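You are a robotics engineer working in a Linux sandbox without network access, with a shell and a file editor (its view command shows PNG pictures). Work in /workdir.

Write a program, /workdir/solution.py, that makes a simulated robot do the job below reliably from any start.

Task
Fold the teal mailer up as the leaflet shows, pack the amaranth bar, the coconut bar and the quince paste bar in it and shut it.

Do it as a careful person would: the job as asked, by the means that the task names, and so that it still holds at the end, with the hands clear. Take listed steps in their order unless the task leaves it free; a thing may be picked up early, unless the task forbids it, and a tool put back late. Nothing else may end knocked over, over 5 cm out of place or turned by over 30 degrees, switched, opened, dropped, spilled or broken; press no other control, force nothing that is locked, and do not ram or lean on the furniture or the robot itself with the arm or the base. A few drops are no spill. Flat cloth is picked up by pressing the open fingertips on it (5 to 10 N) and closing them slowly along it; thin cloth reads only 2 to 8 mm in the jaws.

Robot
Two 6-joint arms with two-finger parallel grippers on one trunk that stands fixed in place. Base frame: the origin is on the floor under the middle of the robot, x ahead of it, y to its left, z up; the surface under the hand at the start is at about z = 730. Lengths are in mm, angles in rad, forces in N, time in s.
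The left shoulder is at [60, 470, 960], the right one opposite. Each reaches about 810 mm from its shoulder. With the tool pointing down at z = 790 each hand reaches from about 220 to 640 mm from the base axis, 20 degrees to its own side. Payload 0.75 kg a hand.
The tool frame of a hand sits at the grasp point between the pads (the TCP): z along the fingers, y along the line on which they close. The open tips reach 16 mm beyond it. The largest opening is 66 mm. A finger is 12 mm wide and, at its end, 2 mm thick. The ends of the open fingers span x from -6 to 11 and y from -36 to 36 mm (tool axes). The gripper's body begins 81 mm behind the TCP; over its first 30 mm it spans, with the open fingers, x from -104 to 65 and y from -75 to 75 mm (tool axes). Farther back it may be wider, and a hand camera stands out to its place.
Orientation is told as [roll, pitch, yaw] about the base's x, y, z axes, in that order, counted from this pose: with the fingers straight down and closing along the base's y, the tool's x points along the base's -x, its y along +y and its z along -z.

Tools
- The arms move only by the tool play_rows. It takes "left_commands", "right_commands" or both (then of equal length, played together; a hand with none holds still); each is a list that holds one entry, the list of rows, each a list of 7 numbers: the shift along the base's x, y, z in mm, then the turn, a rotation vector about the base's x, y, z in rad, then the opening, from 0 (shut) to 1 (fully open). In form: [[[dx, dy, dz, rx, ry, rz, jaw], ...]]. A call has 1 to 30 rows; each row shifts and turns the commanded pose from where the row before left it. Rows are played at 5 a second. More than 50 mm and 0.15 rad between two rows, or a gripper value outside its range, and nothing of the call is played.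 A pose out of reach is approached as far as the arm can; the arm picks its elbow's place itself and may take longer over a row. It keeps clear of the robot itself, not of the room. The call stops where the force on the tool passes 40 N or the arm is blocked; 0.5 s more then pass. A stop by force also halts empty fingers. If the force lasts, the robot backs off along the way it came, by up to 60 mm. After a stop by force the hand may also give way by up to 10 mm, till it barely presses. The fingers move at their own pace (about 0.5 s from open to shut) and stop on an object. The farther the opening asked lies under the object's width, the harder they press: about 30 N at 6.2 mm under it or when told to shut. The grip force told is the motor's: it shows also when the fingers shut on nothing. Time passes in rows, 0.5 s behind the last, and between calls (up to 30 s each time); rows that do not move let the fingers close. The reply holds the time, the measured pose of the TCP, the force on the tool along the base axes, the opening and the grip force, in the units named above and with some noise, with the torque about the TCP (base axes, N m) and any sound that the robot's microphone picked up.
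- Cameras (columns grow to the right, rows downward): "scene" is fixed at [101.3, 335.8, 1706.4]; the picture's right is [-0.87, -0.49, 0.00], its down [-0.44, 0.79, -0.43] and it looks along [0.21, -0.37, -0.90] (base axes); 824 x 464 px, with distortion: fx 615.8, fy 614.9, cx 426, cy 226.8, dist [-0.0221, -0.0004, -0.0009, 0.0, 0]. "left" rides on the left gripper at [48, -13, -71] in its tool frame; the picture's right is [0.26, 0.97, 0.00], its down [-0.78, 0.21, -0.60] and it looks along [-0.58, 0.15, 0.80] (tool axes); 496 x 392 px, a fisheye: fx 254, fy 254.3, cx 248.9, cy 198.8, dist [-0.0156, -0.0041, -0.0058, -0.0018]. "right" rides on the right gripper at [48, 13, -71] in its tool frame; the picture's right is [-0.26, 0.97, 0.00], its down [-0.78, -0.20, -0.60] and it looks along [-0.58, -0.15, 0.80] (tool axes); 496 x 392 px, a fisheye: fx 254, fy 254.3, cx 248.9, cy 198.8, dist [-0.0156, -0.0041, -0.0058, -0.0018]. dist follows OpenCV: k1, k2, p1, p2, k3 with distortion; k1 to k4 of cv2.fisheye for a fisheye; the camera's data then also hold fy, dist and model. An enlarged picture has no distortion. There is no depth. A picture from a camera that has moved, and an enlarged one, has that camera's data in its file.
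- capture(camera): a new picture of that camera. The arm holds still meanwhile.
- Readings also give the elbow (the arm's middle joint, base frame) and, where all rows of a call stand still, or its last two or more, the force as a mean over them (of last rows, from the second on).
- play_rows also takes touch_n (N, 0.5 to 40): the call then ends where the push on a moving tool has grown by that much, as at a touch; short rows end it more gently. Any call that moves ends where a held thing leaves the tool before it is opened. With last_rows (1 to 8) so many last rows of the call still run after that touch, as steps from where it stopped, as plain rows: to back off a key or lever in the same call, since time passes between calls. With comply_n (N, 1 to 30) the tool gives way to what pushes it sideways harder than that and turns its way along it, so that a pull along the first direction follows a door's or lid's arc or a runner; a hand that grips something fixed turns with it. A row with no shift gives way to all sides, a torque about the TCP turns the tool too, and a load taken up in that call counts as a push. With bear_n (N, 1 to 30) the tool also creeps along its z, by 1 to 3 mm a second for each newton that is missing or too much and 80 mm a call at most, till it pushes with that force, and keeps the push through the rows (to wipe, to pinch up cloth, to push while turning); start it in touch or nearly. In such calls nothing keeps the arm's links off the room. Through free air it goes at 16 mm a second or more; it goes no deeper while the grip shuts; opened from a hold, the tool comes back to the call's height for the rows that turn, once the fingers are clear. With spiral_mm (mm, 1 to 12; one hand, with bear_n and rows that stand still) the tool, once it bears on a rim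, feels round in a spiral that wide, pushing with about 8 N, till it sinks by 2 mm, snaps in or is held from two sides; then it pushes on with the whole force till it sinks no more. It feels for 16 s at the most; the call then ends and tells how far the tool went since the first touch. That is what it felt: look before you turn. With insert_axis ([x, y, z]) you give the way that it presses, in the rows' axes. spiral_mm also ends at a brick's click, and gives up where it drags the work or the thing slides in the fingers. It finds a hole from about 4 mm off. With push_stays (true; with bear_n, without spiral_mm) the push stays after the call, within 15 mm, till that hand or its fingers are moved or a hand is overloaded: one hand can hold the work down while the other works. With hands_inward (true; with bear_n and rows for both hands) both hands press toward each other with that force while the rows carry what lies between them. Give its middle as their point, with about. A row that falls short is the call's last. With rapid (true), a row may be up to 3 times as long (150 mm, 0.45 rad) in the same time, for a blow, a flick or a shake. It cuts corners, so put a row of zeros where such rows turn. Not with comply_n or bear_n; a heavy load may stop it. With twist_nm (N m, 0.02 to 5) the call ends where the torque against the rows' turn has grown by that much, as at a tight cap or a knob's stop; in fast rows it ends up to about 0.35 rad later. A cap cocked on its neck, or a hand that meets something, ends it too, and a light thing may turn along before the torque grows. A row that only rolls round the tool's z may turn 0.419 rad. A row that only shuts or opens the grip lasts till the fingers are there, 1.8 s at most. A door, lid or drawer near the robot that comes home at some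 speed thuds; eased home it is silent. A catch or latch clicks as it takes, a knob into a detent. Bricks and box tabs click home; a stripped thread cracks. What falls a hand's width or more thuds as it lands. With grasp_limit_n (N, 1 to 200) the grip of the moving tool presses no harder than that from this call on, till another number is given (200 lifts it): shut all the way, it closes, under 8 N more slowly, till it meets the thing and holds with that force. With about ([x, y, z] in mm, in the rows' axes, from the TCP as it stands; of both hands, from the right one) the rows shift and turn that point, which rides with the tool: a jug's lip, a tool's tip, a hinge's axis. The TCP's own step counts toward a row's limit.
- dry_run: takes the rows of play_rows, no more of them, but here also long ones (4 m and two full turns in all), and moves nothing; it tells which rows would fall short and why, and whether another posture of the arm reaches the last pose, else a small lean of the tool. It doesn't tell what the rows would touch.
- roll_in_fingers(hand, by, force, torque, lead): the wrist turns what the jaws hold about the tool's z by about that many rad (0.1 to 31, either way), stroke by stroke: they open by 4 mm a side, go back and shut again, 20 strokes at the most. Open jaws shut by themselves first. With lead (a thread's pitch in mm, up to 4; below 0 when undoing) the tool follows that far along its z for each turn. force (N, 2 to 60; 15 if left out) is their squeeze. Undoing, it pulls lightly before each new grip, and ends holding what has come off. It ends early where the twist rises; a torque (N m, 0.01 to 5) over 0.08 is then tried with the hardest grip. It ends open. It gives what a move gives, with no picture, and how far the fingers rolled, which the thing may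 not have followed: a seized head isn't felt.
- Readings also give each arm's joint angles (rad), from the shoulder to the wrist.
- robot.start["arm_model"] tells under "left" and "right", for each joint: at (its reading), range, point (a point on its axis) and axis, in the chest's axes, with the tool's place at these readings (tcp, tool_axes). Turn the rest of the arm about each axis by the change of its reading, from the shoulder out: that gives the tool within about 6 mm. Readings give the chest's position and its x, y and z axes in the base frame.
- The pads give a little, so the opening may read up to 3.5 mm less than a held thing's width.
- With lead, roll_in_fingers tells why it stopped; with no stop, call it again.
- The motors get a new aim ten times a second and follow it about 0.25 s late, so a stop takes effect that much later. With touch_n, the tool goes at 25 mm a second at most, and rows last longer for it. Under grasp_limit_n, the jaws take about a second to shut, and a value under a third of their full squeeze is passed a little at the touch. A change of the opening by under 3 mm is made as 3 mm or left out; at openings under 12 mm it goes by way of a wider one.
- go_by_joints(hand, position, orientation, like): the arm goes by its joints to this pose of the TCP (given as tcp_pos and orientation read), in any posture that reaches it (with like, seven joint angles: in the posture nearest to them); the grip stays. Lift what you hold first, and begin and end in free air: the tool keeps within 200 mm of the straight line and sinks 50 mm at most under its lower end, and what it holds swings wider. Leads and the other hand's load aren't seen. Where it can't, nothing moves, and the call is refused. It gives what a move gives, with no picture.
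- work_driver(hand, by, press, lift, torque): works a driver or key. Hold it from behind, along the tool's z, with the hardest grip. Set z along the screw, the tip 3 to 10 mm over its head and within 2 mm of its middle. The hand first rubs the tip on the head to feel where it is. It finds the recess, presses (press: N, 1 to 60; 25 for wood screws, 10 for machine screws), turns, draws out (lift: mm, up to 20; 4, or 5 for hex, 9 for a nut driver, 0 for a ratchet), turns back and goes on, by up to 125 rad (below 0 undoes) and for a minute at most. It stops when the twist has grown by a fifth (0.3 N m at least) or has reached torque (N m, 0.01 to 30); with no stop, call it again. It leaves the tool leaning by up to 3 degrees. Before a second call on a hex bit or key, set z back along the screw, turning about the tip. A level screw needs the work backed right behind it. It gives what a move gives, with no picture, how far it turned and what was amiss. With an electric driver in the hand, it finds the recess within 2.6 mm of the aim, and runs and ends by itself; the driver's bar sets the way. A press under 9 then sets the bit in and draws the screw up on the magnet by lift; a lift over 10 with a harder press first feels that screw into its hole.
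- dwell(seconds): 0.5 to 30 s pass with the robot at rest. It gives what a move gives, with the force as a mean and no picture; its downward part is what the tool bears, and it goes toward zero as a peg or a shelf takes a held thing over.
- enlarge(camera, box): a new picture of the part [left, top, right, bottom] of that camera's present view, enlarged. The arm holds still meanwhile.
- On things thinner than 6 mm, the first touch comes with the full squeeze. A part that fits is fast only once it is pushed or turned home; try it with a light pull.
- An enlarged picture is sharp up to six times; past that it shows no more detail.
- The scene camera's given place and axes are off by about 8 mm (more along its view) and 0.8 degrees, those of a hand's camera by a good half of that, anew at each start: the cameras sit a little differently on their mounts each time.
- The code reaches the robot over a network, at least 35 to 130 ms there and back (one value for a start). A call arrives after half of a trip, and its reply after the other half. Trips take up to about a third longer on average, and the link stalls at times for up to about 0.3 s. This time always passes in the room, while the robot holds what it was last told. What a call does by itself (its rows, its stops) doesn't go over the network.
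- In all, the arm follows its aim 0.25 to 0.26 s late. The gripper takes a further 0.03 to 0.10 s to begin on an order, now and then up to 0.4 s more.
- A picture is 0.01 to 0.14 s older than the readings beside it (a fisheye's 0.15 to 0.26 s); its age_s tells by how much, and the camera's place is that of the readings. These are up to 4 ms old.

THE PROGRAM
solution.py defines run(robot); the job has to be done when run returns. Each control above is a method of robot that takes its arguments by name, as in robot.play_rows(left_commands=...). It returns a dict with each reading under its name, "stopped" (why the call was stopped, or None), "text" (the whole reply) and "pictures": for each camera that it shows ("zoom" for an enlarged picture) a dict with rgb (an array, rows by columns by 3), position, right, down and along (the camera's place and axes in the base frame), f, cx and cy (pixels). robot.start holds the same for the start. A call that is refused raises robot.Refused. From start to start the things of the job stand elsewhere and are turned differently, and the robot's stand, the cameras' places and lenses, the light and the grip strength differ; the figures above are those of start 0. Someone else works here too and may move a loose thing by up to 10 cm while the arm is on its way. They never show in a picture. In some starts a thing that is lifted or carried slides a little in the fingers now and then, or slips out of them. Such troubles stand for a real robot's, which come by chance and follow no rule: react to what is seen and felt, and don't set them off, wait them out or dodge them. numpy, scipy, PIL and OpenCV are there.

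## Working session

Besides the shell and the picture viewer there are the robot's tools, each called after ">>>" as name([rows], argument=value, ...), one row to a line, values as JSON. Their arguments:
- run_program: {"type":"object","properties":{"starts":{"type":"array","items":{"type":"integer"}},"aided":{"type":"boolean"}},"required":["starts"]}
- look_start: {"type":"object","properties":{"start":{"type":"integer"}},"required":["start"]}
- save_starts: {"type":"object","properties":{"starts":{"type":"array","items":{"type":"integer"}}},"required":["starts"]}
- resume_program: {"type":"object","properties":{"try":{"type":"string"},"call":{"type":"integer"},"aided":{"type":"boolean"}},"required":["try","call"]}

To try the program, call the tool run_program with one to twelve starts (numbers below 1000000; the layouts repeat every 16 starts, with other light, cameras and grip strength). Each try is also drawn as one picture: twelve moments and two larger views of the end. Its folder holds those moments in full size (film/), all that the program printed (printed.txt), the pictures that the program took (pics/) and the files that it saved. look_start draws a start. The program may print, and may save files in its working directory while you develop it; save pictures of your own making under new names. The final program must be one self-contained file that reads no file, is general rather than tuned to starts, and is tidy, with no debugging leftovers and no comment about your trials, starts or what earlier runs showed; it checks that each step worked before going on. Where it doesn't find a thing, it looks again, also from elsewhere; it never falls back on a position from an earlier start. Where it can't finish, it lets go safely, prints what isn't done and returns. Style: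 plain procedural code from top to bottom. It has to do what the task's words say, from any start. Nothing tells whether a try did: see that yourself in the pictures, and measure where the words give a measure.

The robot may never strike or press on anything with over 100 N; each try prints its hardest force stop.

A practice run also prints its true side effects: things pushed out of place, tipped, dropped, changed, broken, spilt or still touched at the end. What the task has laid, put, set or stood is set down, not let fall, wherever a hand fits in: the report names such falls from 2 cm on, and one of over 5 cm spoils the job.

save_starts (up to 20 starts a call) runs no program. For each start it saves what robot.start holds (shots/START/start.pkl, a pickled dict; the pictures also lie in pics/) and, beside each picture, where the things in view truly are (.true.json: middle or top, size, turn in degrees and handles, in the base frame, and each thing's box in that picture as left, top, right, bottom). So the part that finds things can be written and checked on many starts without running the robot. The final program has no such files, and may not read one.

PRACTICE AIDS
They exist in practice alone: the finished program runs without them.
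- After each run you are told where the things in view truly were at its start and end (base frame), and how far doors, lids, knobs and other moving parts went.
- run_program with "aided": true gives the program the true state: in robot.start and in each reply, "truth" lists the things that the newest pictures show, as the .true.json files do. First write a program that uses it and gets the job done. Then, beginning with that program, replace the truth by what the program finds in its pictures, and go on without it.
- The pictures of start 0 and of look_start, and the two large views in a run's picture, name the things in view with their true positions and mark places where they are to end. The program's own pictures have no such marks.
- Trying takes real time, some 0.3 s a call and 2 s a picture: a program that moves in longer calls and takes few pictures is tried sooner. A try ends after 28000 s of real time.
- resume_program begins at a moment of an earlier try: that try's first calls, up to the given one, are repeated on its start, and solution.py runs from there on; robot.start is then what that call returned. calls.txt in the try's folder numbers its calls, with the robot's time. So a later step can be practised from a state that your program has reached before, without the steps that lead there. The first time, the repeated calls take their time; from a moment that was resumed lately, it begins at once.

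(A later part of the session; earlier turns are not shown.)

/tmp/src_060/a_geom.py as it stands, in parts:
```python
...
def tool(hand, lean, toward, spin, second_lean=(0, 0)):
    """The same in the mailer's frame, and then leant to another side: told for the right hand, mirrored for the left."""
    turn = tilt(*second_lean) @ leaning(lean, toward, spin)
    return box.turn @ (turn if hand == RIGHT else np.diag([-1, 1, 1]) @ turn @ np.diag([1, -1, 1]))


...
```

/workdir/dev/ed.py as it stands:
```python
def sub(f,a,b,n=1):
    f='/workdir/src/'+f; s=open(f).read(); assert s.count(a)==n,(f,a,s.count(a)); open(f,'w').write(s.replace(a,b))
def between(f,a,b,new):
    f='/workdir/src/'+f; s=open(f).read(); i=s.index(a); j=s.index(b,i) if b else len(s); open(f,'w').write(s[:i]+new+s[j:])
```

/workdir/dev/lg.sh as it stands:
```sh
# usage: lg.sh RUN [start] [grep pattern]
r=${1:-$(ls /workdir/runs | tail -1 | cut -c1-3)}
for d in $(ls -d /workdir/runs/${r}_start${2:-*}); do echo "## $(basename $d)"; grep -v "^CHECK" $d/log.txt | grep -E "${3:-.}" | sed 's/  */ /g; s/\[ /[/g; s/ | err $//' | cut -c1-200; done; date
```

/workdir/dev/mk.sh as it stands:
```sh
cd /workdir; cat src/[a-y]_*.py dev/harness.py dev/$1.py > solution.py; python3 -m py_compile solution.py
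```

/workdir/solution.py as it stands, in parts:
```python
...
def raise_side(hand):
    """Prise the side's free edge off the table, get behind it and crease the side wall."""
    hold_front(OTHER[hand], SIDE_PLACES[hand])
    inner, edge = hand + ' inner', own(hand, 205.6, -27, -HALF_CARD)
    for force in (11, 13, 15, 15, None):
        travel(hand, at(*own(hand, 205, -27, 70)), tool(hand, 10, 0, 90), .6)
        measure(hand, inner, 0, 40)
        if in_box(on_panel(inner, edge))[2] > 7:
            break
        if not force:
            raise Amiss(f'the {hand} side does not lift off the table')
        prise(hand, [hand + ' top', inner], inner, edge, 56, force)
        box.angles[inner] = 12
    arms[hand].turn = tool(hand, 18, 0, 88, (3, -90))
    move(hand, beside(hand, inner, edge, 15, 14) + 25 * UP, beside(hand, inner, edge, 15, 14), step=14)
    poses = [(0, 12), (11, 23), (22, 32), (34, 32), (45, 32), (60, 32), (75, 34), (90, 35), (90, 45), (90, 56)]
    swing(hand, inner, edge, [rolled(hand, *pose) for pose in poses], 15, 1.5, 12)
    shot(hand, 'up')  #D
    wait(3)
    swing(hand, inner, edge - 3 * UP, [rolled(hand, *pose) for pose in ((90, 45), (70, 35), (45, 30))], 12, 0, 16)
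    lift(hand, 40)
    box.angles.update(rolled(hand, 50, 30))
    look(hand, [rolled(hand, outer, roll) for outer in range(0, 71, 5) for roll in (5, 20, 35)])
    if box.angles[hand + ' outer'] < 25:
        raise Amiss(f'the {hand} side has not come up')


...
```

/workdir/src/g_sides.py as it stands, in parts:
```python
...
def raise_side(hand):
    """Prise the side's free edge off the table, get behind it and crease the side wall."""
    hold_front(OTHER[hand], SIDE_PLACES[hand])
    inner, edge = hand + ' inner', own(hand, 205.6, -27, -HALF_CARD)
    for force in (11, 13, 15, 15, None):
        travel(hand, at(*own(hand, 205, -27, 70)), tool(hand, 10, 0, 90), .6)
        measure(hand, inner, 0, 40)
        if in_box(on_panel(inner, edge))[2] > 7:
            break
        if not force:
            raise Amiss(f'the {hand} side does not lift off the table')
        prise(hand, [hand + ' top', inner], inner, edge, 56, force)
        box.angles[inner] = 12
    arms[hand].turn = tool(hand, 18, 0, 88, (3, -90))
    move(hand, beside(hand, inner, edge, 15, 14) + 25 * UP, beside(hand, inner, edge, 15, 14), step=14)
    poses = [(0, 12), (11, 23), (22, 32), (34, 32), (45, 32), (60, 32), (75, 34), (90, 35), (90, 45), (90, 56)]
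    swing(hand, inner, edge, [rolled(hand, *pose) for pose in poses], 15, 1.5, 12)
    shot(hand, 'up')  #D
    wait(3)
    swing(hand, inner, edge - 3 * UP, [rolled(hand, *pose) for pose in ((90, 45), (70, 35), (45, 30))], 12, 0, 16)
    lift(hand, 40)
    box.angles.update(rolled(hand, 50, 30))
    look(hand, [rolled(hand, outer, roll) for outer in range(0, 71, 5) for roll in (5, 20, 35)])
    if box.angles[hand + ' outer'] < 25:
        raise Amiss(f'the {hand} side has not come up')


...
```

```bash
cd /workdir; for v in "18, 0, 88, (3, -90)" "21, 0, 86, (5, -90)" ; do cp solution.py /tmp/sol_bak.py; sed -i "s/tool(hand, 18, 0, 88, (3, -90))/tool(hand, $v)/; s/(90, 35), (90, 45), (90, 56)\]/(90, 35), (90, 46)]/; s/for pose in ((90, 45), (70, 35), (45, 30))/for pose in ((90, 35), (70, 33), (45, 30))/" solution.py; echo "$v"; python3 dev/dry.py -1 11 14 2>&1 | grep -E "L128[0-6]|!!" | cut -c1-130; cp /tmp/sol_bak.py solution.py; done; sh dev/lg.sh 060 17 "STEP 1[1-5]|up |landed|plunge|pinch|snapped" | head -50
```

```text
18, 0, 88, (3, -90)
11 l L1280 move body (67, 'rail/left wing') fing (6, 'left inner') hand 99 low 70 plat 30 q2 0.53 q5 0.39 q46 2.7
11 l L1282 swing body (5, 'cube/tuck') fing (-2, 'left inner') hand 45 low 70 plat 31 q2 0.68 q5 0.40 q46 2.6
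11 l L1285 swing body (16, 'cube/tuck') fing (2, 'tuck') hand 54 low 99 plat 84 q2 0.64 q5 0.69 q46 2.3
11 l L1286 lift>move body (47, 'rail/tuck') fing (44, 'tuck') hand 99 low 99 plat 98 q2 0.43 q5 0.73 q46 2.3
14 r L1280 move body (74, 'rail/right wing') fing (7, 'right inner') hand 99 low 70 plat 32 q2 0.50 q5 0.37 q46 2.8
14 r L1282 swing body (0, 'cube/tuck') fing (-2, 'right inner') hand 45 low 70 plat 32 q2 0.62 q5 0.38 q46 2.7
14 r L1285 swing body (12, 'cube/tuck') fing (21, 'tuck') hand 54 low 99 plat 84 q2 0.59 q5 0.67 q46 2.4
14 r L1286 lift>move body (52, 'rail/tuck') fing (54, 'tuck') hand 99 low 99 plat 98 q2 0.39 q5 0.71 q46 2.3
21, 0, 86, (5, -90)
11 l L1280 move body (70, 'rail/left wing') fing (7, 'left inner') hand 99 low 65 plat 27 q2 0.52 q5 0.31 q46 2.8
11 l L1282 swing body (8, 'cube/tuck') fing (-2, 'left inner') hand 48 low 65 plat 27 q2 0.64 q5 0.32 q46 2.8
11 l L1285 swing body (20, 'cube/tuck') fing (2, 'tuck') hand 56 low 99 plat 80 q2 0.61 q5 0.60 q46 2.3
11 l L1286 lift>move body (53, 'rail/tuck') fing (48, 'tuck') hand 99 low 99 plat 93 q2 0.41 q5 0.64 q46 2.3
14 r L1280 move body (78, 'rail/right wing') fing (7, 'right inner') hand 99 low 65 plat 28 q2 0.49 q5 0.30 q46 2.9
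14 r L1282 swing body (5, 'cube/tuck') fing (-2, 'right inner') hand 48 low 65 plat 29 q2 0.59 q5 0.30 q46 2.9
14 r L1285 swing body (17, 'cube/tuck') fing (21, 'tuck') hand 56 low 99 plat 80 q2 0.56 q5 0.58 q46 2.4
14 r L1286 lift>move body (58, 'rail/tuck') fing (59, 'tuck') hand 99 low 99 plat 93 q2 0.36 q5 0.62 q46 2.4
## 060_start17
STEP 11 raise the left side
[302 t=624] up Louter=90 LFear=90 Ltop=17 Linner=37 (375,-58,-90,t0) tip [-29 -25 98] miss [-1 0 1] F [-6 -3 3] w 40.0
STEP 12 roll the left side over
[311 t=642] landed Louter=90 LFear=90 Ltop=8 Linner=20 (375,-58,-90,t0) tip [-88 -16 81] miss [0 2 1] F [-3 -2 2] w 27.7
[313 t=643] plunge Ltop=20 Linner=37 (375,-58,-90,t0) tip [-84 -15 70] miss [1 2 2] F [-3 -3 8] w 28.4
[315 t=645] plunge Louter=83 LFear=88 LBear=94 Ltop=76 (375,-58,-90,t0) tip [-87 -16 55] miss [-4 1 -1] F [2 3 12] w 28.4
[317 t=647] plunge Louter=89 LBear=110 (375,-58,-90,t0) tip [-78 -17 55] miss [3 1 9] F [-1 -2 15] w 24.3
[319 t=649] plunge Louter=91 LFear=104 LBear=113 (375,-58,-90,t0) tip [-73 -16 55] miss [6 1 18] F [-7 -6 20] w 21.2
[321 t=650] plunge back=87 Louter=89 LFear=89 LBear=89 Ltop=98 Linner=63 (375,-58,-90,t0) tip [-77 -19 28] miss [-1 -1 -1] F [-4 -1 4] w 26.6
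[323 t=652] plunge (375,-58,-90,t0) tip [-72 -20 13] miss [-1 -2 0] F [-4 -3 3] w 29.7
[328 t=657] snapped back=85 Ltop=70 Linner=107 (373,-57,-89,t1) tip [-79 -22 14] miss [0 0 0] F [-1 -1 0] w 14.2
[333 t=664] pinch Ltop=73 (372,-57,-88,t0) tip [-80 -24 14] miss [0 -4 -4] F [16 7 17] w 8.5
[337 t=668] pinch Ltop=81 Linner=99 (371,-56,-88,t0) tip [-81 -25 13] miss [-1 -5 -5] F [25 7 21] w 8.6
STEP 13 lean the lid clear of the right side
STEP 14 raise the right side
[391 t=780] up RFear=90 Rtop=13 Rinner=42 (376,45,-92,t0) tip [28 -24 97] miss [0 0 1] F [7 -4 2] w 39.4
STEP 15 roll the right side over
[400 t=798] landed Router=90 RFear=90 Rtop=6 Rinner=28 (376,44,-92,t0) tip [88 -15 79] miss [1 2 -2] F [7 -3 1] w 28.1
[402 t=800] plunge Rtop=14 Rinner=54 (376,44,-92,t0) tip [83 -15 69] miss [-1 2 2] F [3 0 7] w 28.8
[404 t=801] plunge Router=83 Rtop=12 Rinner=115 (376,44,-92,t0) tip [87 -17 53] miss [4 0 -3] F [1 4 11] w 29.0
[406 t=803] plunge Router=90 Rinner=140 (376,44,-92,t0) tip [81 -18 43] miss [0 -1 -3] F [1 -1 7] w 24.3
[408 t=805] plunge Rtop=15 (376,44,-92,t0) tip [77 -19 37] miss [-3 -1 0] F [1 -3 6] w 22.0
[410 t=807] plunge (376,44,-92,t0) tip [74 -19 28] miss [-2 -1 -1] F [3 -3 4] w 25.4
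[412 t=809] plunge Rtop=17 Rinner=138 (376,44,-92,t0) tip [70 -17 16] miss [-1 1 3] F [8 -5 8] w 29.2
[417 t=815] snapped Rtop=53 Rinner=122 (377,44,-92,t1) tip [79 -19 16] miss [1 1 0] F [-1 -1 1] w 13.1
[422 t=821] pinch Rtop=61 Rinner=119 (375,43,-93,t0) tip [82 -22 14] miss [2 -2 -4] F [-8 4 18] w 8.5
[426 t=826] pinch Rtop=66 Rinner=114 (374,42,-94,t0) tip [82 -22 14] miss [2 -2 -4] F [-23 6 23] w 8.6
[430 t=830] pinch Rtop=71 Rinner=109 (374,41,-94,t0) tip [83 -23 13] miss [3 -3 -5] F [-29 8 25] w 8.6
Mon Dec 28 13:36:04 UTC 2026
```

```bash
cd /workdir; python3 - <<'E'
exec(open('/workdir/dev/ed.py').read())
sub('g_sides.py',"tool(hand, 18, 0, 88, (3, -90))","tool(hand, 20, 0, 87, (4, -90))")
sub('g_sides.py',"(90, 35), (90, 45), (90, 56)]","(90, 35), (90, 43)]")
sub('g_sides.py',"for pose in ((90, 45), (70, 35), (45, 30))","for pose in ((88, 35), (70, 33), (45, 30))")
E
sh dev/mk.sh g1; python3 dev/dry.py 2>&1 | grep -E "!!|^1[1-5]|^19|^2[01]" | cut -c1-150
```

```text
11 l L1280 move body (69, 'rail/left wing') fing (7, 'left inner') hand 99 low 67 plat 4 q2 0.55 q5 0.27 q46 2.9
11 l L1282 swing body (9, 'cube/tuck') fing (-2, 'left inner') hand 49 low 67 plat 5 q2 0.69 q5 0.28 q46 2.9
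12 l L1343 wall_stands>travel body (76, 'rail/tuck') fing (19, 'left inner') hand 99 low 99 plat 84 q2 0.37 q5 0.54 q46 2.8
12 l L1344 roll_in>place_tip>move body (41, 'rail/left inner') fing (39, 'left inner') hand 99 low 96 plat 24 q2 0.50 q5 0.39 q46 2.9
12 l L1344 roll_in body (18, 'wrist/tuck') fing (-6, 'left inner') hand 40 low 99 plat 13 q2 0.92 q5 0.41 q46 2.8
12 l L1356 wall_stands>travel body (43, 'rail/tuck') fing (38, 'tuck') hand 99 low 99 plat 84 q2 0.55 q5 0.54 q46 2.8
12 l L1365 stand_by>travel body (99, '') fing (91, 'left wing') hand 99 low 99 plat 64 q2 0.33 q5 0.54 q46 2.8
14 r L1280 move body (76, 'rail/right wing') fing (7, 'right inner') hand 99 low 67 plat 6 q2 0.52 q5 0.25 q46 3.0
14 r L1282 swing body (5, 'cube/tuck') fing (-2, 'right inner') hand 49 low 67 plat 7 q2 0.63 q5 0.26 q46 3.0
15 r L1343 wall_stands>travel body (75, 'rail/tuck') fing (19, 'right inner') hand 99 low 99 plat 84 q2 0.33 q5 0.53 q46 2.9
15 r L1344 roll_in>place_tip>move body (41, 'rail/right inner') fing (39, 'right inner') hand 99 low 96 plat 24 q2 0.47 q5 0.38 q46 2.9
15 r L1344 roll_in body (30, 'cube/right wing') fing (-6, 'right inner') hand 40 low 99 plat 15 q2 0.86 q5 0.40 q46 2.9
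15 r L1356 wall_stands>travel body (55, 'rail/tuck') fing (51, 'tuck') hand 99 low 99 plat 84 q2 0.49 q5 0.53 q46 2.9
```

```bash
cd /workdir; python3 - <<'E'
exec(open('/workdir/dev/ed.py').read())
sub('g_sides.py',"tool(hand, 20, 0, 87, (4, -90))","tool(hand, 19, 0, 85, (3, -90))")
E
sh dev/mk.sh g1; python3 dev/dry.py 11 14 2>&1 | grep -E "!!|L128" | cut -c1-150
```

```text
11 l L1280 move body (65, 'rail/left wing') fing (7, 'left inner') hand 99 low 69 plat 5 q2 0.55 q5 0.30 q46 2.8
11 l L1282 swing body (8, 'cube/tuck') fing (-2, 'left inner') hand 47 low 69 plat 6 q2 0.70 q5 0.31 q46 2.8
11 l L1285 swing body (20, 'cube/tuck') fing (0, 'tuck') hand 57 low 99 plat 86 q2 0.66 q5 0.62 q46 2.4
11 l L1286 lift>move body (48, 'rail/tuck') fing (44, 'tuck') hand 99 low 99 plat 93 q2 0.45 q5 0.66 q46 2.4
14 r L1280 move body (72, 'rail/right wing') fing (7, 'right inner') hand 99 low 69 plat 7 q2 0.53 q5 0.29 q46 2.9
14 r L1282 swing body (5, 'cube/tuck') fing (-2, 'right inner') hand 47 low 69 plat 8 q2 0.64 q5 0.29 q46 2.9
14 r L1285 swing body (17, 'cube/tuck') fing (18, 'tuck') hand 57 low 99 plat 86 q2 0.61 q5 0.60 q46 2.5
14 r L1286 lift>move body (51, 'rail/tuck') fing (54, 'tuck') hand 99 low 99 plat 93 q2 0.41 q5 0.64 q46 2.5
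```

>>> run_program(starts=[18,19,20,21,25,26,28,30,33,38], aided=true)

```text
start 18: the program ran to its end; ended at 338 s after 228 calls; force stops 0; side effects: none; picture: runs/061_start18/film.png
truly, at the start (base frame, mm): teal mailer middle [337.0, -115.0, 731.0], turned -56.0 degrees; amaranth bar middle [429.0, 137.0, 738.0], turned 8.0 degrees; teal mailer inside top [340.0, -113.0, 733.0], turned -56.0 degrees; coconut bar middle [301.0, 150.0, 738.0], turned 9.0 degrees; quince paste bar middle [605.0, 141.0, 738.0], turned -95.0 degrees; teal mailer back wall middle [404.0, -70.0, 731.0], turned to -0.0 degrees (shut 90.0, open 0.0); teal mailer front wall middle [270.0, -160.0, 731.0], turned to 0.0 degrees (shut 90.0, open 0.0); teal mailer left outer wall middle [274.0, -21.0, 731.0], turned to -0.0 degrees (shut 90.0, open 0.0); teal mailer right outer wall middle [400.0, -209.0, 731.0], turned to -0.0 degrees (shut 90.0, open 0.0); teal mailer left back ear middle [345.0, 14.0, 731.0], turned to 0.0 degrees (shut 90.0, open 0.0); teal mailer left front ear middle [213.0, -74.0, 731.0], turned to -0.0 degrees (shut 90.0, open 0.0); teal mailer right back ear middle [460.0, -156.0, 731.0], turned to 0.0 degrees (shut 90.0, open 0.0); teal mailer right front ear middle [328.0, -244.0, 731.0], turned to -0.0 degrees (shut 90.0, open 0.0); teal mailer left wall top middle [255.0, 6.0, 731.0], turned to -0.0 degrees (shut 90.0, open 0.0); teal mailer right wall top middle [418.0, -236.0, 731.0], turned to -0.0 degrees (shut 90.0, open 0.0); teal mailer lid middle [470.0, -25.0, 731.0], turned to -0.0 degrees (shut 90.0, open 0.0)
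truly, at the end (base frame, mm): teal mailer middle [277.0, -50.0, 732.0], turned -91.0 degrees; amaranth bar middle [536.0, 178.0, 738.0], turned -90.0 degrees; teal mailer inside top [281.0, -50.0, 733.0], turned -91.0 degrees; coconut bar middle [314.0, 213.0, 738.0], turned 0.0 degrees; quince paste bar middle [605.0, 141.0, 738.0], turned -95.0 degrees; folded t-shirt middle [383.0, -435.0, 761.0], turned -89.0 degrees; folded t-shirt middle [375.0, -443.0, 740.0], turned -91.0 degrees; teal mailer right inner wall middle [275.0, -228.0, 732.0], turned to 0.0 degrees (shut 90.0, open 0.0); teal mailer right wall top middle [275.0, -196.0, 732.0], turned to -0.0 degrees (shut 90.0, open 0.0); teal mailer left inner wall middle [279.0, 128.0, 732.0], turned to 0.1 degrees (shut 90.0, open 0.0); teal mailer right back ear middle [355.0, -153.0, 732.0], turned to 0.1 degrees (shut 90.0, open 0.0); teal mailer right outer wall middle [275.0, -163.0, 732.0], turned to 0.0 degrees (shut 90.0, open 0.0); teal mailer left wall top middle [278.0, 96.0, 732.0], turned to -0.1 degrees (shut 90.0, open 0.0); teal mailer right lid wing middle [436.0, -145.0, 732.0], turned to 0.1 degrees (shut 90.0, open 0.0); teal mailer left back ear middle [357.0, 51.0, 732.0], turned to 0.0 degrees (shut 90.0, open 0.0); teal mailer left outer wall middle [278.0, 63.0, 732.0], turned to 0.0 degrees (shut 90.0, open 0.0)
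truly, parts that move: teal mailer back wall turns from 90 (shut) to 0 (open) degrees: -0 at the start, -0 to 0.1 on the way, 0.1 at the end; teal mailer front wall turns from 90 (shut) to 0 (open) degrees: 0 at the start, 0 to 0 on the way, 0 at the end; teal mailer left outer wall turns from 90 (shut) to 0 (open) degrees: -0 at the start, -0 to -0 on the way, 0 at the end; teal mailer right outer wall turns from 90 (shut) to 0 (open) degrees: -0 at the start, -0 to -0 on the way, 0 at the end; teal mailer left back ear turns from 90 (shut) to 0 (open) degrees: 0 at the start, 0 to 0 on the way, 0 at the end; teal mailer left front ear turns from 90 (shut) to 0 (open) degrees: -0 at the start, -0 to -0 on the way, 0 at the end; teal mailer right back ear turns from 90 (shut) to 0 (open) degrees: 0 at the start, 0 to 0.1 on the way, 0.1 at the end; teal mailer right front ear turns from 90 (shut) to 0 (open) degrees: -0 at the start, -0 to -0 on the way, 0 at the end
lift the lid off the table: the back wall has not come up
lift the lid off the table: the back wall has not come up
lift the lid off the table: the back wall has not come up
lift the lid off the table: the back wall has not come up

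start 19: the program ran to its end; ended at 309 s after 209 calls; force stops 0; side effects: gift box is still touched; picture: runs/061_start19/film.png
truly, at the start (base frame, mm): teal mailer middle [349.0, -111.0, 731.0], turned -68.0 degrees; amaranth bar middle [469.0, 162.0, 738.0], turned -83.0 degrees; teal mailer inside top [352.0, -110.0, 733.0], turned -68.0 degrees; coconut bar middle [371.0, 143.0, 738.0], turned 134.0 degrees; quince paste bar middle [570.0, 154.0, 738.0], turned 21.0 degrees; teal mailer back wall middle [424.0, -80.0, 731.0], turned to -0.0 degrees (shut 90.0, open 0.0); teal mailer right back ear middle [461.0, -176.0, 731.0], turned to 0.0 degrees (shut 90.0, open 0.0); teal mailer right outer wall middle [391.0, -216.0, 731.0], turned to -0.0 degrees (shut 90.0, open 0.0); teal mailer right wall top middle [404.0, -246.0, 731.0], turned to -0.0 degrees (shut 90.0, open 0.0); teal mailer front wall middle [274.0, -142.0, 731.0], turned to 0.0 degrees (shut 90.0, open 0.0); teal mailer lid middle [497.0, -50.0, 731.0], turned to -0.0 degrees (shut 90.0, open 0.0); teal mailer right lid wing middle [533.0, -137.0, 731.0], turned to 0.0 degrees (shut 90.0, open 0.0); teal mailer right front ear middle [314.0, -236.0, 731.0], turned to -0.0 degrees (shut 90.0, open 0.0); teal mailer left back ear middle [383.0, 14.0, 731.0], turned to 0.0 degrees (shut 90.0, open 0.0); teal mailer left outer wall middle [306.0, -6.0, 731.0], turned to -0.0 degrees (shut 90.0, open 0.0); teal mailer right inner wall middle [416.0, -276.0, 731.0], turned to -0.0 degrees (shut 90.0, open 0.0)
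truly, at the end (base frame, mm): teal mailer middle [282.0, -52.0, 731.0], turned -91.0 degrees; amaranth bar middle [469.0, 162.0, 738.0], turned -83.0 degrees; teal mailer inside top [286.0, -52.0, 733.0], turned -91.0 degrees; coconut bar middle [468.0, 169.0, 754.0], turned 97.0 degrees; quince paste bar middle [570.0, 154.0, 738.0], turned 21.0 degrees; teal mailer left outer wall middle [285.0, 61.0, 732.0], turned to 0.0 degrees (shut 90.0, open 0.0); teal mailer front wall middle [202.0, -50.0, 732.0], turned to 0.0 degrees (shut 90.0, open 0.0); teal mailer back wall middle [364.0, -53.0, 732.0], turned to 0.1 degrees (shut 90.0, open 0.0); teal mailer left front ear middle [205.0, 52.0, 732.0], turned to 0.0 degrees (shut 90.0, open 0.0); teal mailer left back ear middle [364.0, 49.0, 732.0], turned to 0.0 degrees (shut 90.0, open 0.0); teal mailer left wall top middle [285.0, 94.0, 732.0], turned to -0.0 degrees (shut 90.0, open 0.0); teal mailer left inner wall middle [286.0, 126.0, 732.0], turned to 0.0 degrees (shut 90.0, open 0.0); teal mailer right outer wall middle [280.0, -165.0, 732.0], turned to 0.0 degrees (shut 90.0, open 0.0); teal mailer right front ear middle [201.0, -153.0, 732.0], turned to 0.0 degrees (shut 90.0, open 0.0); teal mailer right back ear middle [360.0, -156.0, 732.0], turned to 0.1 degrees (shut 90.0, open 0.0); teal mailer lid middle [443.0, -55.0, 732.0], turned to -0.2 degrees (shut 90.0, open 0.0)
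truly, parts that move: teal mailer back wall turns from 90 (shut) to 0 (open) degrees: -0 at the start, -0 to 0.1 on the way, 0.1 at the end; teal mailer right back ear turns from 90 (shut) to 0 (open) degrees: 0 at the start, 0 to 0.1 on the way, 0.1 at the end; teal mailer right outer wall turns from 90 (shut) to 0 (open) degrees: -0 at the start, -0 to -0 on the way, 0 at the end; teal mailer right wall top turns from 90 (shut) to 0 (open) degrees: -0 at the start, -0 to -0 on the way, -0 at the end; teal mailer front wall turns from 90 (shut) to 0 (open) degrees: 0 at the start, 0 to 0 on the way, 0 at the end; teal mailer lid turns from 90 (shut) to 0 (open) degrees: -0 at the start, -0.2 to -0 on the way, -0.2 at the end; teal mailer right lid wing turns from 90 (shut) to 0 (open) degrees: 0 at the start, 0 to 0.1 on the way, 0.1 at the end; teal mailer right front ear turns from 90 (shut) to 0 (open) degrees: -0 at the start, -0 to -0 on the way, 0 at the end
make room on the table: the coconut bar is not in the fingers
lift the lid off the table: the back wall has not come up
lift the lid off the table: the back wall has not come up
lift the lid off the table: the back wall has not come up
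lift the lid off the table: the back wall has not come up

start 20: the program ran to its end; ended at 1121 s after 576 calls; force stops 0; side effects: gift ate on the floor; gift ate broken; gift ate was dropped, not set down; quince paste bar was let fall 95 cm into its place; picture: runs/061_start20/film.png
truly, at the start (base frame, mm): teal mailer middle [347.0, -99.0, 731.0], turned -66.0 degrees; amaranth bar middle [437.0, 149.0, 738.0], turned -96.0 degrees; teal mailer inside top [350.0, -97.0, 733.0], turned -66.0 degrees; coconut bar middle [350.0, 193.0, 738.0], turned 164.0 degrees; quince paste bar middle [604.0, 192.0, 738.0], turned -162.0 degrees; teal mailer front wall middle [273.0, -131.0, 731.0], turned to 0.0 degrees (shut 90.0, open 0.0); teal mailer back wall middle [421.0, -66.0, 731.0], turned to -0.0 degrees (shut 90.0, open 0.0); teal mailer right outer wall middle [392.0, -202.0, 731.0], turned to -0.0 degrees (shut 90.0, open 0.0); teal mailer right front ear middle [315.0, -225.0, 731.0], turned to -0.0 degrees (shut 90.0, open 0.0); teal mailer left outer wall middle [301.0, 5.0, 731.0], turned to -0.0 degrees (shut 90.0, open 0.0); teal mailer left front ear middle [233.0, -37.0, 731.0], turned to -0.0 degrees (shut 90.0, open 0.0); teal mailer right back ear middle [461.0, -160.0, 731.0], turned to 0.0 degrees (shut 90.0, open 0.0); teal mailer right wall top middle [406.0, -232.0, 731.0], turned to -0.0 degrees (shut 90.0, open 0.0); teal mailer left back ear middle [378.0, 27.0, 731.0], turned to 0.0 degrees (shut 90.0, open 0.0); teal mailer left wall top middle [288.0, 35.0, 731.0], turned to -0.0 degrees (shut 90.0, open 0.0); teal mailer right inner wall middle [419.0, -261.0, 731.0], turned to -0.0 degrees (shut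 90.0, open 0.0)
truly, at the end (base frame, mm): teal mailer middle [381.0, -34.0, 731.0], turned -90.0 degrees; amaranth bar middle [531.0, 128.0, 738.0], turned -90.0 degrees; teal mailer inside top [385.0, -34.0, 733.0], turned -90.0 degrees; coconut bar middle [378.0, -32.0, 741.0], turned 91.0 degrees; folded t-shirt middle [383.0, -435.0, 761.0], turned -89.0 degrees; folded t-shirt middle [375.0, -443.0, 740.0], turned -91.0 degrees; teal mailer right lid wing middle [457.0, -104.0, 840.0], turned to 93.9 degrees (shut 90.0, open 0.0); teal mailer left lid wing middle [456.0, 36.0, 840.0], turned to 94.9 degrees (shut 90.0, open 0.0); teal mailer right wall top middle [382.0, -114.0, 791.0], turned to 82.6 degrees (shut 90.0, open 0.0); teal mailer left wall top middle [381.0, 46.0, 791.0], turned to 83.5 degrees (shut 90.0, open 0.0); teal mailer right outer wall middle [382.0, -118.0, 761.0], turned to 89.6 degrees (shut 90.0, open 0.0); teal mailer left outer wall middle [381.0, 49.0, 761.0], turned to 89.6 degrees (shut 90.0, open 0.0); teal mailer right front ear middle [353.0, -114.0, 760.0], turned to 89.4 degrees (shut 90.0, open 0.0); teal mailer left front ear middle [352.0, 46.0, 760.0], turned to 89.4 degrees (shut 90.0, open 0.0); teal mailer right inner wall middle [382.0, -111.0, 763.0], turned to 96.6 degrees (shut 90.0, open 0.0); teal mailer left inner wall middle [381.0, 42.0, 763.0], turned to 95.7 degrees (shut 90.0, open 0.0)
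truly, parts that move: teal mailer front wall turns from 90 (shut) to 0 (open) degrees: 0 at the start, 0 to 140.6 on the way, 89.6 at the end; teal mailer back wall turns from 90 (shut) to 0 (open) degrees: -0 at the start, -0 to 89.4 on the way, 89.3 at the end; teal mailer right outer wall turns from 90 (shut) to 0 (open) degrees: -0 at the start, -0 to 90.5 on the way, 89.6 at the end; teal mailer right front ear turns from 90 (shut) to 0 (open) degrees: -0 at the start, -12.1 to 144.4 on the way, 89.4 at the end; teal mailer left outer wall turns from 90 (shut) to 0 (open) degrees: -0 at the start, -0 to 90.7 on the way, 89.6 at the end; teal mailer left front ear turns from 90 (shut) to 0 (open) degrees: -0 at the start, -12.1 to 157.4 on the way, 89.4 at the end; teal mailer right back ear turns from 90 (shut) to 0 (open) degrees: 0 at the start, -1 to 152.9 on the way, 89.4 at the end; teal mailer right wall top turns from 90 (shut) to 0 (open) degrees: -0 at the start, -0.1 to 98.4 on the way, 82.6 at the end
pack the second bar: a move was cut short (stopped in row 3 (left hand): the held thing left the tool; the commanded pose is now the measured one)
pack the second bar: the quince paste bar is not to be seen
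pack the second bar: the quince paste bar is not to be seen
pack the second bar: the quince paste bar is not to be seen

start 21: the program ran to its end; ended at 372 s after 248 calls; force stops 0; side effects: gift box is still touched; picture: runs/061_start21/film.png
truly, at the start (base frame, mm): teal mailer middle [339.0, -106.0, 731.0], turned -55.0 degrees; amaranth bar middle [634.0, 163.0, 738.0], turned -57.0 degrees; teal mailer inside top [342.0, -104.0, 733.0], turned -55.0 degrees; coconut bar middle [284.0, 167.0, 738.0], turned 32.0 degrees; quince paste bar middle [518.0, 150.0, 738.0], turned -32.0 degrees; teal mailer left lid wing middle [417.0, 62.0, 731.0], turned to 0.0 degrees (shut 90.0, open 0.0); teal mailer back wall middle [405.0, -60.0, 731.0], turned to -0.0 degrees (shut 90.0, open 0.0); teal mailer left outer wall middle [274.0, -13.0, 731.0], turned to -0.0 degrees (shut 90.0, open 0.0); teal mailer left back ear middle [346.0, 24.0, 731.0], turned to 0.0 degrees (shut 90.0, open 0.0); teal mailer front wall middle [272.0, -152.0, 731.0], turned to 0.0 degrees (shut 90.0, open 0.0); teal mailer left front ear middle [215.0, -67.0, 731.0], turned to -0.0 degrees (shut 90.0, open 0.0); teal mailer left wall top middle [255.0, 14.0, 731.0], turned to -0.0 degrees (shut 90.0, open 0.0); teal mailer right outer wall middle [403.0, -199.0, 731.0], turned to -0.0 degrees (shut 90.0, open 0.0); teal mailer right back ear middle [462.0, -145.0, 731.0], turned to 0.0 degrees (shut 90.0, open 0.0); teal mailer lid middle [470.0, -14.0, 731.0], turned to -0.0 degrees (shut 90.0, open 0.0); teal mailer left inner wall middle [237.0, 40.0, 731.0], turned to -0.0 degrees (shut 90.0, open 0.0)
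truly, at the end (base frame, mm): teal mailer middle [278.0, -54.0, 731.0], turned -89.0 degrees; amaranth bar middle [634.0, 163.0, 738.0], turned -57.0 degrees; teal mailer inside top [282.0, -54.0, 733.0], turned -89.0 degrees; coconut bar middle [314.0, 213.0, 738.0], turned 1.0 degrees; quince paste bar middle [518.0, 150.0, 738.0], turned -32.0 degrees; teal mailer left outer wall middle [277.0, 59.0, 732.0], turned to 0.0 degrees (shut 90.0, open 0.0); teal mailer front wall middle [198.0, -56.0, 732.0], turned to 0.0 degrees (shut 90.0, open 0.0); teal mailer back wall middle [359.0, -53.0, 732.0], turned to 0.1 degrees (shut 90.0, open 0.0); teal mailer left front ear middle [197.0, 47.0, 732.0], turned to 0.0 degrees (shut 90.0, open 0.0); teal mailer left back ear middle [356.0, 49.0, 732.0], turned to 0.0 degrees (shut 90.0, open 0.0); teal mailer left wall top middle [276.0, 91.0, 732.0], turned to -0.0 degrees (shut 90.0, open 0.0); teal mailer left inner wall middle [276.0, 123.0, 732.0], turned to 0.0 degrees (shut 90.0, open 0.0); teal mailer right outer wall middle [280.0, -167.0, 732.0], turned to 0.0 degrees (shut 90.0, open 0.0); teal mailer right front ear middle [200.0, -158.0, 732.0], turned to 0.0 degrees (shut 90.0, open 0.0); teal mailer right back ear middle [359.0, -156.0, 732.0], turned to 0.1 degrees (shut 90.0, open 0.0); teal mailer lid middle [439.0, -52.0, 732.0], turned to -0.2 degrees (shut 90.0, open 0.0)
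truly, parts that move: teal mailer left lid wing turns from 90 (shut) to 0 (open) degrees: 0 at the start, 0 to 0.1 on the way, 0.1 at the end; teal mailer back wall turns from 90 (shut) to 0 (open) degrees: -0 at the start, -0 to 0.1 on the way, 0.1 at the end; teal mailer left outer wall turns from 90 (shut) to 0 (open) degrees: -0 at the start, -0 to -0 on the way, 0 at the end; teal mailer left back ear turns from 90 (shut) to 0 (open) degrees: 0 at the start, 0 to 0.1 on the way, 0 at the end; teal mailer front wall turns from 90 (shut) to 0 (open) degrees: 0 at the start, 0 to 0 on the way, 0 at the end; teal mailer left front ear turns from 90 (shut) to 0 (open) degrees: -0 at the start, -0 to -0 on the way, 0 at the end; teal mailer left wall top turns from 90 (shut) to 0 (open) degrees: -0 at the start, -0.1 to 0.2 on the way, -0 at the end; teal mailer right outer wall turns from 90 (shut) to 0 (open) degrees: -0 at the start, -0 to -0 on the way, 0 at the end
make room on the table: the coconut bar is not in the fingers
lift the lid off the table: the back wall has not come up
lift the lid off the table: the back wall has not come up
lift the lid off the table: the back wall has not come up
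lift the lid off the table: the back wall has not come up

start 25: the program ran to its end; ended at 331 s after 214 calls; force stops 0; side effects: none; picture: runs/061_start25/film.png
truly, at the start (base frame, mm): teal mailer middle [394.0, -193.0, 731.0], turned -84.0 degrees; amaranth bar middle [535.0, 47.0, 738.0], turned 80.0 degrees; teal mailer inside top [398.0, -193.0, 733.0], turned -84.0 degrees; coconut bar middle [418.0, 49.0, 738.0], turned -9.0 degrees; quince paste bar middle [642.0, 87.0, 738.0], turned 117.0 degrees; teal mailer left inner wall middle [375.0, -16.0, 731.0], turned to -0.0 degrees (shut 90.0, open 0.0); teal mailer left wall top middle [378.0, -48.0, 731.0], turned to -0.0 degrees (shut 90.0, open 0.0); teal mailer left outer wall middle [382.0, -81.0, 731.0], turned to -0.0 degrees (shut 90.0, open 0.0); teal mailer left back ear middle [462.0, -83.0, 731.0], turned to 0.0 degrees (shut 90.0, open 0.0); teal mailer left front ear middle [304.0, -100.0, 731.0], turned to -0.0 degrees (shut 90.0, open 0.0); teal mailer left lid wing middle [544.0, -83.0, 731.0], turned to 0.0 degrees (shut 90.0, open 0.0); teal mailer front wall middle [314.0, -202.0, 731.0], turned to 0.0 degrees (shut 90.0, open 0.0); teal mailer right front ear middle [325.0, -304.0, 731.0], turned to -0.0 degrees (shut 90.0, open 0.0); teal mailer right outer wall middle [406.0, -306.0, 731.0], turned to -0.0 degrees (shut 90.0, open 0.0); teal mailer back wall middle [474.0, -185.0, 731.0], turned to -0.0 degrees (shut 90.0, open 0.0); teal mailer right wall top middle [409.0, -338.0, 731.0], turned to -0.0 degrees (shut 90.0, open 0.0)
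truly, at the end (base frame, mm): teal mailer middle [279.0, -49.0, 732.0], turned -92.0 degrees; amaranth bar middle [507.0, 139.0, 738.0], turned 90.0 degrees; teal mailer inside top [283.0, -49.0, 733.0], turned -92.0 degrees; coconut bar middle [510.0, 138.0, 754.0], turned -90.0 degrees; quince paste bar middle [642.0, 87.0, 738.0], turned 117.0 degrees; teal mailer right inner wall middle [274.0, -227.0, 732.0], turned to 0.0 degrees (shut 90.0, open 0.0); folded t-shirt middle [432.0, -473.0, 757.0], turned -88.0 degrees; teal mailer right wall top middle [275.0, -195.0, 732.0], turned to -0.0 degrees (shut 90.0, open 0.0); teal mailer left inner wall middle [283.0, 129.0, 732.0], turned to 0.0 degrees (shut 90.0, open 0.0); teal mailer right back ear middle [356.0, -154.0, 732.0], turned to 0.1 degrees (shut 90.0, open 0.0); teal mailer right outer wall middle [276.0, -162.0, 732.0], turned to 0.0 degrees (shut 90.0, open 0.0); teal mailer left wall top middle [283.0, 97.0, 732.0], turned to -0.0 degrees (shut 90.0, open 0.0); folded t-shirt middle [425.0, -506.0, 740.0], turned -92.0 degrees; teal mailer right lid wing middle [437.0, -147.0, 732.0], turned to 0.1 degrees (shut 90.0, open 0.0); teal mailer left outer wall middle [282.0, 64.0, 732.0], turned to 0.0 degrees (shut 90.0, open 0.0); teal mailer left back ear middle [361.0, 51.0, 732.0], turned to 0.0 degrees (shut 90.0, open 0.0)
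truly, parts that move: teal mailer left inner wall turns from 90 (shut) to 0 (open) degrees: -0 at the start, -0 to -0 on the way, 0 at the end; teal mailer left wall top turns from 90 (shut) to 0 (open) degrees: -0 at the start, -0 to -0 on the way, -0 at the end; teal mailer left outer wall turns from 90 (shut) to 0 (open) degrees: -0 at the start, -0 to -0 on the way, 0 at the end; teal mailer left back ear turns from 90 (shut) to 0 (open) degrees: 0 at the start, 0 to 0 on the way, 0 at the end; teal mailer left front ear turns from 90 (shut) to 0 (open) degrees: -0 at the start, -0 to -0 on the way, -0 at the end; teal mailer left lid wing turns from 90 (shut) to 0 (open) degrees: 0 at the start, 0 to 0.1 on the way, 0.1 at the end; teal mailer front wall turns from 90 (shut) to 0 (open) degrees: 0 at the start, 0 to 0 on the way, -0 at the end; teal mailer right front ear turns from 90 (shut) to 0 (open) degrees: -0 at the start, -0 to -0 on the way, 0 at the end
lift the lid off the table: the back wall has not come up
lift the lid off the table: the back wall has not come up
lift the lid off the table: the back wall has not come up
lift the lid off the table: the back wall has not come up

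start 26: the program ran to its end; ended at 367 s after 243 calls; force stops 0; side effects: none; picture: runs/061_start26/film.png
truly, at the start (base frame, mm): teal mailer middle [424.0, -62.0, 731.0], turned 160.0 degrees; amaranth bar middle [550.0, 112.0, 738.0], turned -71.0 degrees; teal mailer inside top [423.0, -66.0, 733.0], turned 160.0 degrees; coconut bar middle [402.0, 129.0, 738.0], turned 141.0 degrees; quince paste bar middle [631.0, 82.0, 738.0], turned 107.0 degrees; teal mailer right front ear middle [356.0, 48.0, 731.0], turned to -0.0 degrees (shut 90.0, open 0.0); teal mailer front wall middle [452.0, 13.0, 731.0], turned to 0.0 degrees (shut 90.0, open 0.0); teal mailer right outer wall middle [318.0, -23.0, 731.0], turned to -0.0 degrees (shut 90.0, open 0.0); teal mailer right wall top middle [288.0, -12.0, 731.0], turned to -0.0 degrees (shut 90.0, open 0.0); teal mailer right inner wall middle [258.0, -1.0, 731.0], turned to -0.0 degrees (shut 90.0, open 0.0); teal mailer right back ear middle [301.0, -102.0, 731.0], turned to 0.0 degrees (shut 90.0, open 0.0); teal mailer right lid wing middle [281.0, -181.0, 731.0], turned to 0.0 degrees (shut 90.0, open 0.0); teal mailer back wall middle [397.0, -139.0, 731.0], turned to -0.0 degrees (shut 90.0, open 0.0); teal mailer left front ear middle [548.0, -23.0, 731.0], turned to -0.0 degrees (shut 90.0, open 0.0); teal mailer lid middle [369.0, -213.0, 731.0], turned to -0.0 degrees (shut 90.0, open 0.0); teal mailer tuck flap middle [343.0, -284.0, 731.0], turned to -0.0 degrees (shut 90.0, open 0.0)
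truly, at the end (base frame, mm): teal mailer middle [282.0, -56.0, 732.0], turned -90.0 degrees; amaranth bar middle [480.0, 159.0, 738.0], turned -30.0 degrees; teal mailer inside top [286.0, -56.0, 733.0], turned -90.0 degrees; coconut bar middle [476.0, 160.0, 754.0], turned 149.0 degrees; quince paste bar middle [631.0, 82.0, 738.0], turned 107.0 degrees; teal mailer right inner wall middle [283.0, -234.0, 732.0], turned to 0.0 degrees (shut 90.0, open 0.0); folded t-shirt middle [383.0, -485.0, 761.0], turned -89.0 degrees; teal mailer right wall top middle [283.0, -202.0, 732.0], turned to -0.0 degrees (shut 90.0, open 0.0); teal mailer right back ear middle [362.0, -158.0, 732.0], turned to 0.1 degrees (shut 90.0, open 0.0); teal mailer right outer wall middle [283.0, -169.0, 732.0], turned to 0.0 degrees (shut 90.0, open 0.0); teal mailer left inner wall middle [282.0, 122.0, 732.0], turned to 0.0 degrees (shut 90.0, open 0.0); folded t-shirt middle [375.0, -493.0, 740.0], turned -91.0 degrees; teal mailer right lid wing middle [443.0, -149.0, 732.0], turned to 0.1 degrees (shut 90.0, open 0.0); teal mailer left wall top middle [282.0, 90.0, 732.0], turned to -0.0 degrees (shut 90.0, open 0.0); teal mailer right front ear middle [203.0, -159.0, 732.0], turned to 0.0 degrees (shut 90.0, open 0.0); teal mailer left outer wall middle [282.0, 57.0, 732.0], turned to 0.0 degrees (shut 90.0, open 0.0)
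truly, parts that move: teal mailer right front ear turns from 90 (shut) to 0 (open) degrees: -0 at the start, -0 to -0 on the way, 0 at the end; teal mailer front wall turns from 90 (shut) to 0 (open) degrees: 0 at the start, 0 to 0 on the way, 0 at the end; teal mailer right outer wall turns from 90 (shut) to 0 (open) degrees: -0 at the start, -0 to -0 on the way, 0 at the end; teal mailer right wall top turns from 90 (shut) to 0 (open) degrees: -0 at the start, -0.1 to -0 on the way, -0 at the end; teal mailer right inner wall turns from 90 (shut) to 0 (open) degrees: -0 at the start, -0 to 0.1 on the way, 0 at the end; teal mailer right back ear turns from 90 (shut) to 0 (open) degrees: 0 at the start, 0 to 0.1 on the way, 0.1 at the end; teal mailer right lid wing turns from 90 (shut) to 0 (open) degrees: 0 at the start, 0 to 0.1 on the way, 0.1 at the end; teal mailer back wall turns from 90 (shut) to 0 (open) degrees: -0 at the start, -0 to 0.1 on the way, 0.1 at the end
lift the lid off the table: the back wall has not come up
lift the lid off the table: the back wall has not come up
lift the lid off the table: the back wall has not come up
lift the lid off the table: the back wall has not come up

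start 28: the program ran to its end; ended at 350 s after 222 calls; force stops 0; side effects: none; picture: runs/061_start28/film.png
truly, at the start (base frame, mm): teal mailer middle [313.0, -87.0, 731.0], turned -76.0 degrees; amaranth bar middle [416.0, 150.0, 738.0], turned 26.0 degrees; teal mailer inside top [317.0, -86.0, 733.0], turned -76.0 degrees; coconut bar middle [271.0, 211.0, 738.0], turned -177.0 degrees; quince paste bar middle [523.0, 119.0, 738.0], turned -54.0 degrees; teal mailer back wall middle [392.0, -67.0, 731.0], turned to -0.0 degrees (shut 90.0, open 0.0); teal mailer right back ear middle [415.0, -167.0, 731.0], turned to 0.0 degrees (shut 90.0, open 0.0); teal mailer right outer wall middle [341.0, -197.0, 731.0], turned to -0.0 degrees (shut 90.0, open 0.0); teal mailer front wall middle [235.0, -107.0, 731.0], turned to 0.0 degrees (shut 90.0, open 0.0); teal mailer left back ear middle [365.0, 32.0, 731.0], turned to 0.0 degrees (shut 90.0, open 0.0); teal mailer left outer wall middle [286.0, 22.0, 731.0], turned to -0.0 degrees (shut 90.0, open 0.0); teal mailer lid middle [469.0, -48.0, 731.0], turned to -0.0 degrees (shut 90.0, open 0.0); teal mailer right wall top middle [349.0, -229.0, 731.0], turned to -0.0 degrees (shut 90.0, open 0.0); teal mailer right front ear middle [261.0, -206.0, 731.0], turned to -0.0 degrees (shut 90.0, open 0.0); teal mailer right lid wing middle [492.0, -139.0, 731.0], turned to 0.0 degrees (shut 90.0, open 0.0); teal mailer left front ear middle [211.0, -7.0, 731.0], turned to -0.0 degrees (shut 90.0, open 0.0)
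truly, at the end (base frame, mm): teal mailer middle [281.0, -50.0, 732.0], turned -89.0 degrees; amaranth bar middle [571.0, 251.0, 738.0], turned 1.0 degrees; teal mailer inside top [285.0, -50.0, 733.0], turned -89.0 degrees; coconut bar middle [271.0, 211.0, 738.0], turned -177.0 degrees; quince paste bar middle [671.0, 253.0, 738.0], turned 1.0 degrees; folded t-shirt middle [332.0, -385.0, 761.0], turned -89.0 degrees; folded t-shirt middle [325.0, -394.0, 740.0], turned -91.0 degrees; teal mailer right inner wall middle [282.0, -228.0, 732.0], turned to 0.0 degrees (shut 90.0, open 0.0); teal mailer right wall top middle [282.0, -196.0, 732.0], turned to -0.0 degrees (shut 90.0, open 0.0); teal mailer left inner wall middle [279.0, 127.0, 732.0], turned to -0.0 degrees (shut 90.0, open 0.0); teal mailer right back ear middle [361.0, -152.0, 732.0], turned to 0.1 degrees (shut 90.0, open 0.0); teal mailer right outer wall middle [282.0, -163.0, 732.0], turned to 0.0 degrees (shut 90.0, open 0.0); teal mailer left wall top middle [279.0, 95.0, 732.0], turned to 0.2 degrees (shut 90.0, open 0.0); teal mailer right lid wing middle [442.0, -142.0, 732.0], turned to 0.1 degrees (shut 90.0, open 0.0); teal mailer left back ear middle [359.0, 53.0, 732.0], turned to 0.0 degrees (shut 90.0, open 0.0); teal mailer left outer wall middle [280.0, 63.0, 732.0], turned to 0.0 degrees (shut 90.0, open 0.0)
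truly, parts that move: teal mailer back wall turns from 90 (shut) to 0 (open) degrees: -0 at the start, -0 to 0.1 on the way, 0.1 at the end; teal mailer right back ear turns from 90 (shut) to 0 (open) degrees: 0 at the start, 0 to 0.1 on the way, 0.1 at the end; teal mailer right outer wall turns from 90 (shut) to 0 (open) degrees: -0 at the start, -0 to -0 on the way, 0 at the end; teal mailer front wall turns from 90 (shut) to 0 (open) degrees: 0 at the start, 0 to 0 on the way, 0 at the end; teal mailer left back ear turns from 90 (shut) to 0 (open) degrees: 0 at the start, 0 to 0.1 on the way, 0 at the end; teal mailer left outer wall turns from 90 (shut) to 0 (open) degrees: -0 at the start, -0 to -0 on the way, 0 at the end; teal mailer lid turns from 90 (shut) to 0 (open) degrees: -0 at the start, -0.2 to -0 on the way, -0.2 at the end; teal mailer right wall top turns from 90 (shut) to 0 (open) degrees: -0 at the start, -0 to -0 on the way, -0 at the end
lift the lid off the table: the back wall has not come up
lift the lid off the table: the back wall has not come up
lift the lid off the table: the back wall has not come up
lift the lid off the table: the back wall has not come up

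start 30: the program ran to its end; ended at 373 s after 243 calls; force stops 0; side effects: none; picture: runs/061_start30/film.png
truly, at the start (base frame, mm): teal mailer middle [438.0, -93.0, 731.0], turned -130.0 degrees; amaranth bar middle [334.0, 78.0, 738.0], turned -100.0 degrees; teal mailer inside top [441.0, -96.0, 733.0], turned -130.0 degrees; coconut bar middle [259.0, 122.0, 738.0], turned 108.0 degrees; quince paste bar middle [597.0, 139.0, 738.0], turned 160.0 degrees; teal mailer right front ear middle [311.0, -120.0, 731.0], turned to -0.0 degrees (shut 90.0, open 0.0); teal mailer right outer wall middle [365.0, -180.0, 731.0], turned to -0.0 degrees (shut 90.0, open 0.0); teal mailer right wall top middle [344.0, -205.0, 731.0], turned to -0.0 degrees (shut 90.0, open 0.0); teal mailer front wall middle [376.0, -41.0, 731.0], turned to 0.0 degrees (shut 90.0, open 0.0); teal mailer right inner wall middle [323.0, -229.0, 731.0], turned to -0.0 degrees (shut 90.0, open 0.0); teal mailer right back ear middle [433.0, -223.0, 731.0], turned to 0.0 degrees (shut 90.0, open 0.0); teal mailer back wall middle [500.0, -146.0, 731.0], turned to -0.0 degrees (shut 90.0, open 0.0); teal mailer left front ear middle [443.0, 36.0, 731.0], turned to -0.0 degrees (shut 90.0, open 0.0); teal mailer left outer wall middle [511.0, -7.0, 731.0], turned to -0.0 degrees (shut 90.0, open 0.0); teal mailer right lid wing middle [500.0, -268.0, 731.0], turned to 0.0 degrees (shut 90.0, open 0.0); teal mailer lid middle [561.0, -197.0, 731.0], turned to -0.0 degrees (shut 90.0, open 0.0)
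truly, at the end (base frame, mm): teal mailer middle [277.0, -50.0, 732.0], turned -92.0 degrees; amaranth bar middle [589.0, 144.0, 754.0], turned -21.0 degrees; teal mailer inside top [281.0, -51.0, 733.0], turned -92.0 degrees; coconut bar middle [564.0, 156.0, 770.0], turned 160.0 degrees; quince paste bar middle [594.0, 142.0, 738.0], turned 159.0 degrees; teal mailer right inner wall middle [270.0, -228.0, 732.0], turned to 0.1 degrees (shut 90.0, open 0.0); folded t-shirt middle [383.0, -485.0, 761.0], turned -89.0 degrees; teal mailer right wall top middle [271.0, -196.0, 732.0], turned to -0.1 degrees (shut 90.0, open 0.0); teal mailer left inner wall middle [283.0, 127.0, 732.0], turned to 0.0 degrees (shut 90.0, open 0.0); teal mailer right back ear middle [353.0, -156.0, 732.0], turned to 0.1 degrees (shut 90.0, open 0.0); folded t-shirt middle [375.0, -493.0, 740.0], turned -91.0 degrees; teal mailer right outer wall middle [273.0, -163.0, 732.0], turned to 0.0 degrees (shut 90.0, open 0.0); teal mailer left wall top middle [282.0, 95.0, 732.0], turned to -0.0 degrees (shut 90.0, open 0.0); teal mailer right lid wing middle [434.0, -150.0, 732.0], turned to 0.1 degrees (shut 90.0, open 0.0); teal mailer left outer wall middle [281.0, 63.0, 732.0], turned to 0.0 degrees (shut 90.0, open 0.0); teal mailer left back ear middle [360.0, 49.0, 732.0], turned to 0.0 degrees (shut 90.0, open 0.0)
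truly, parts that move: teal mailer right front ear turns from 90 (shut) to 0 (open) degrees: -0 at the start, -0 to -0 on the way, 0 at the end; teal mailer right outer wall turns from 90 (shut) to 0 (open) degrees: -0 at the start, -0 to -0 on the way, 0 at the end; teal mailer right wall top turns from 90 (shut) to 0 (open) degrees: -0 at the start, -0.1 to -0 on the way, -0.1 at the end; teal mailer front wall turns from 90 (shut) to 0 (open) degrees: 0 at the start, 0 to 0 on the way, 0 at the end; teal mailer right inner wall turns from 90 (shut) to 0 (open) degrees: -0 at the start, -0 to 0.1 on the way, 0.1 at the end; teal mailer right back ear turns from 90 (shut) to 0 (open) degrees: 0 at the start, 0 to 0.1 on the way, 0.1 at the end; teal mailer back wall turns from 90 (shut) to 0 (open) degrees: -0 at the start, -0 to 0.1 on the way, 0.1 at the end; teal mailer left front ear turns from 90 (shut) to 0 (open) degrees: -0 at the start, -0 to -0 on the way, 0 at the end
lift the lid off the table: the back wall has not come up
lift the lid off the table: the back wall has not come up
lift the lid off the table: the back wall has not come up
lift the lid off the table: the back wall has not come up

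start 33: the program ran to its end; ended at 362 s after 238 calls; force stops 0; side effects: none; picture: runs/061_start33/film.png
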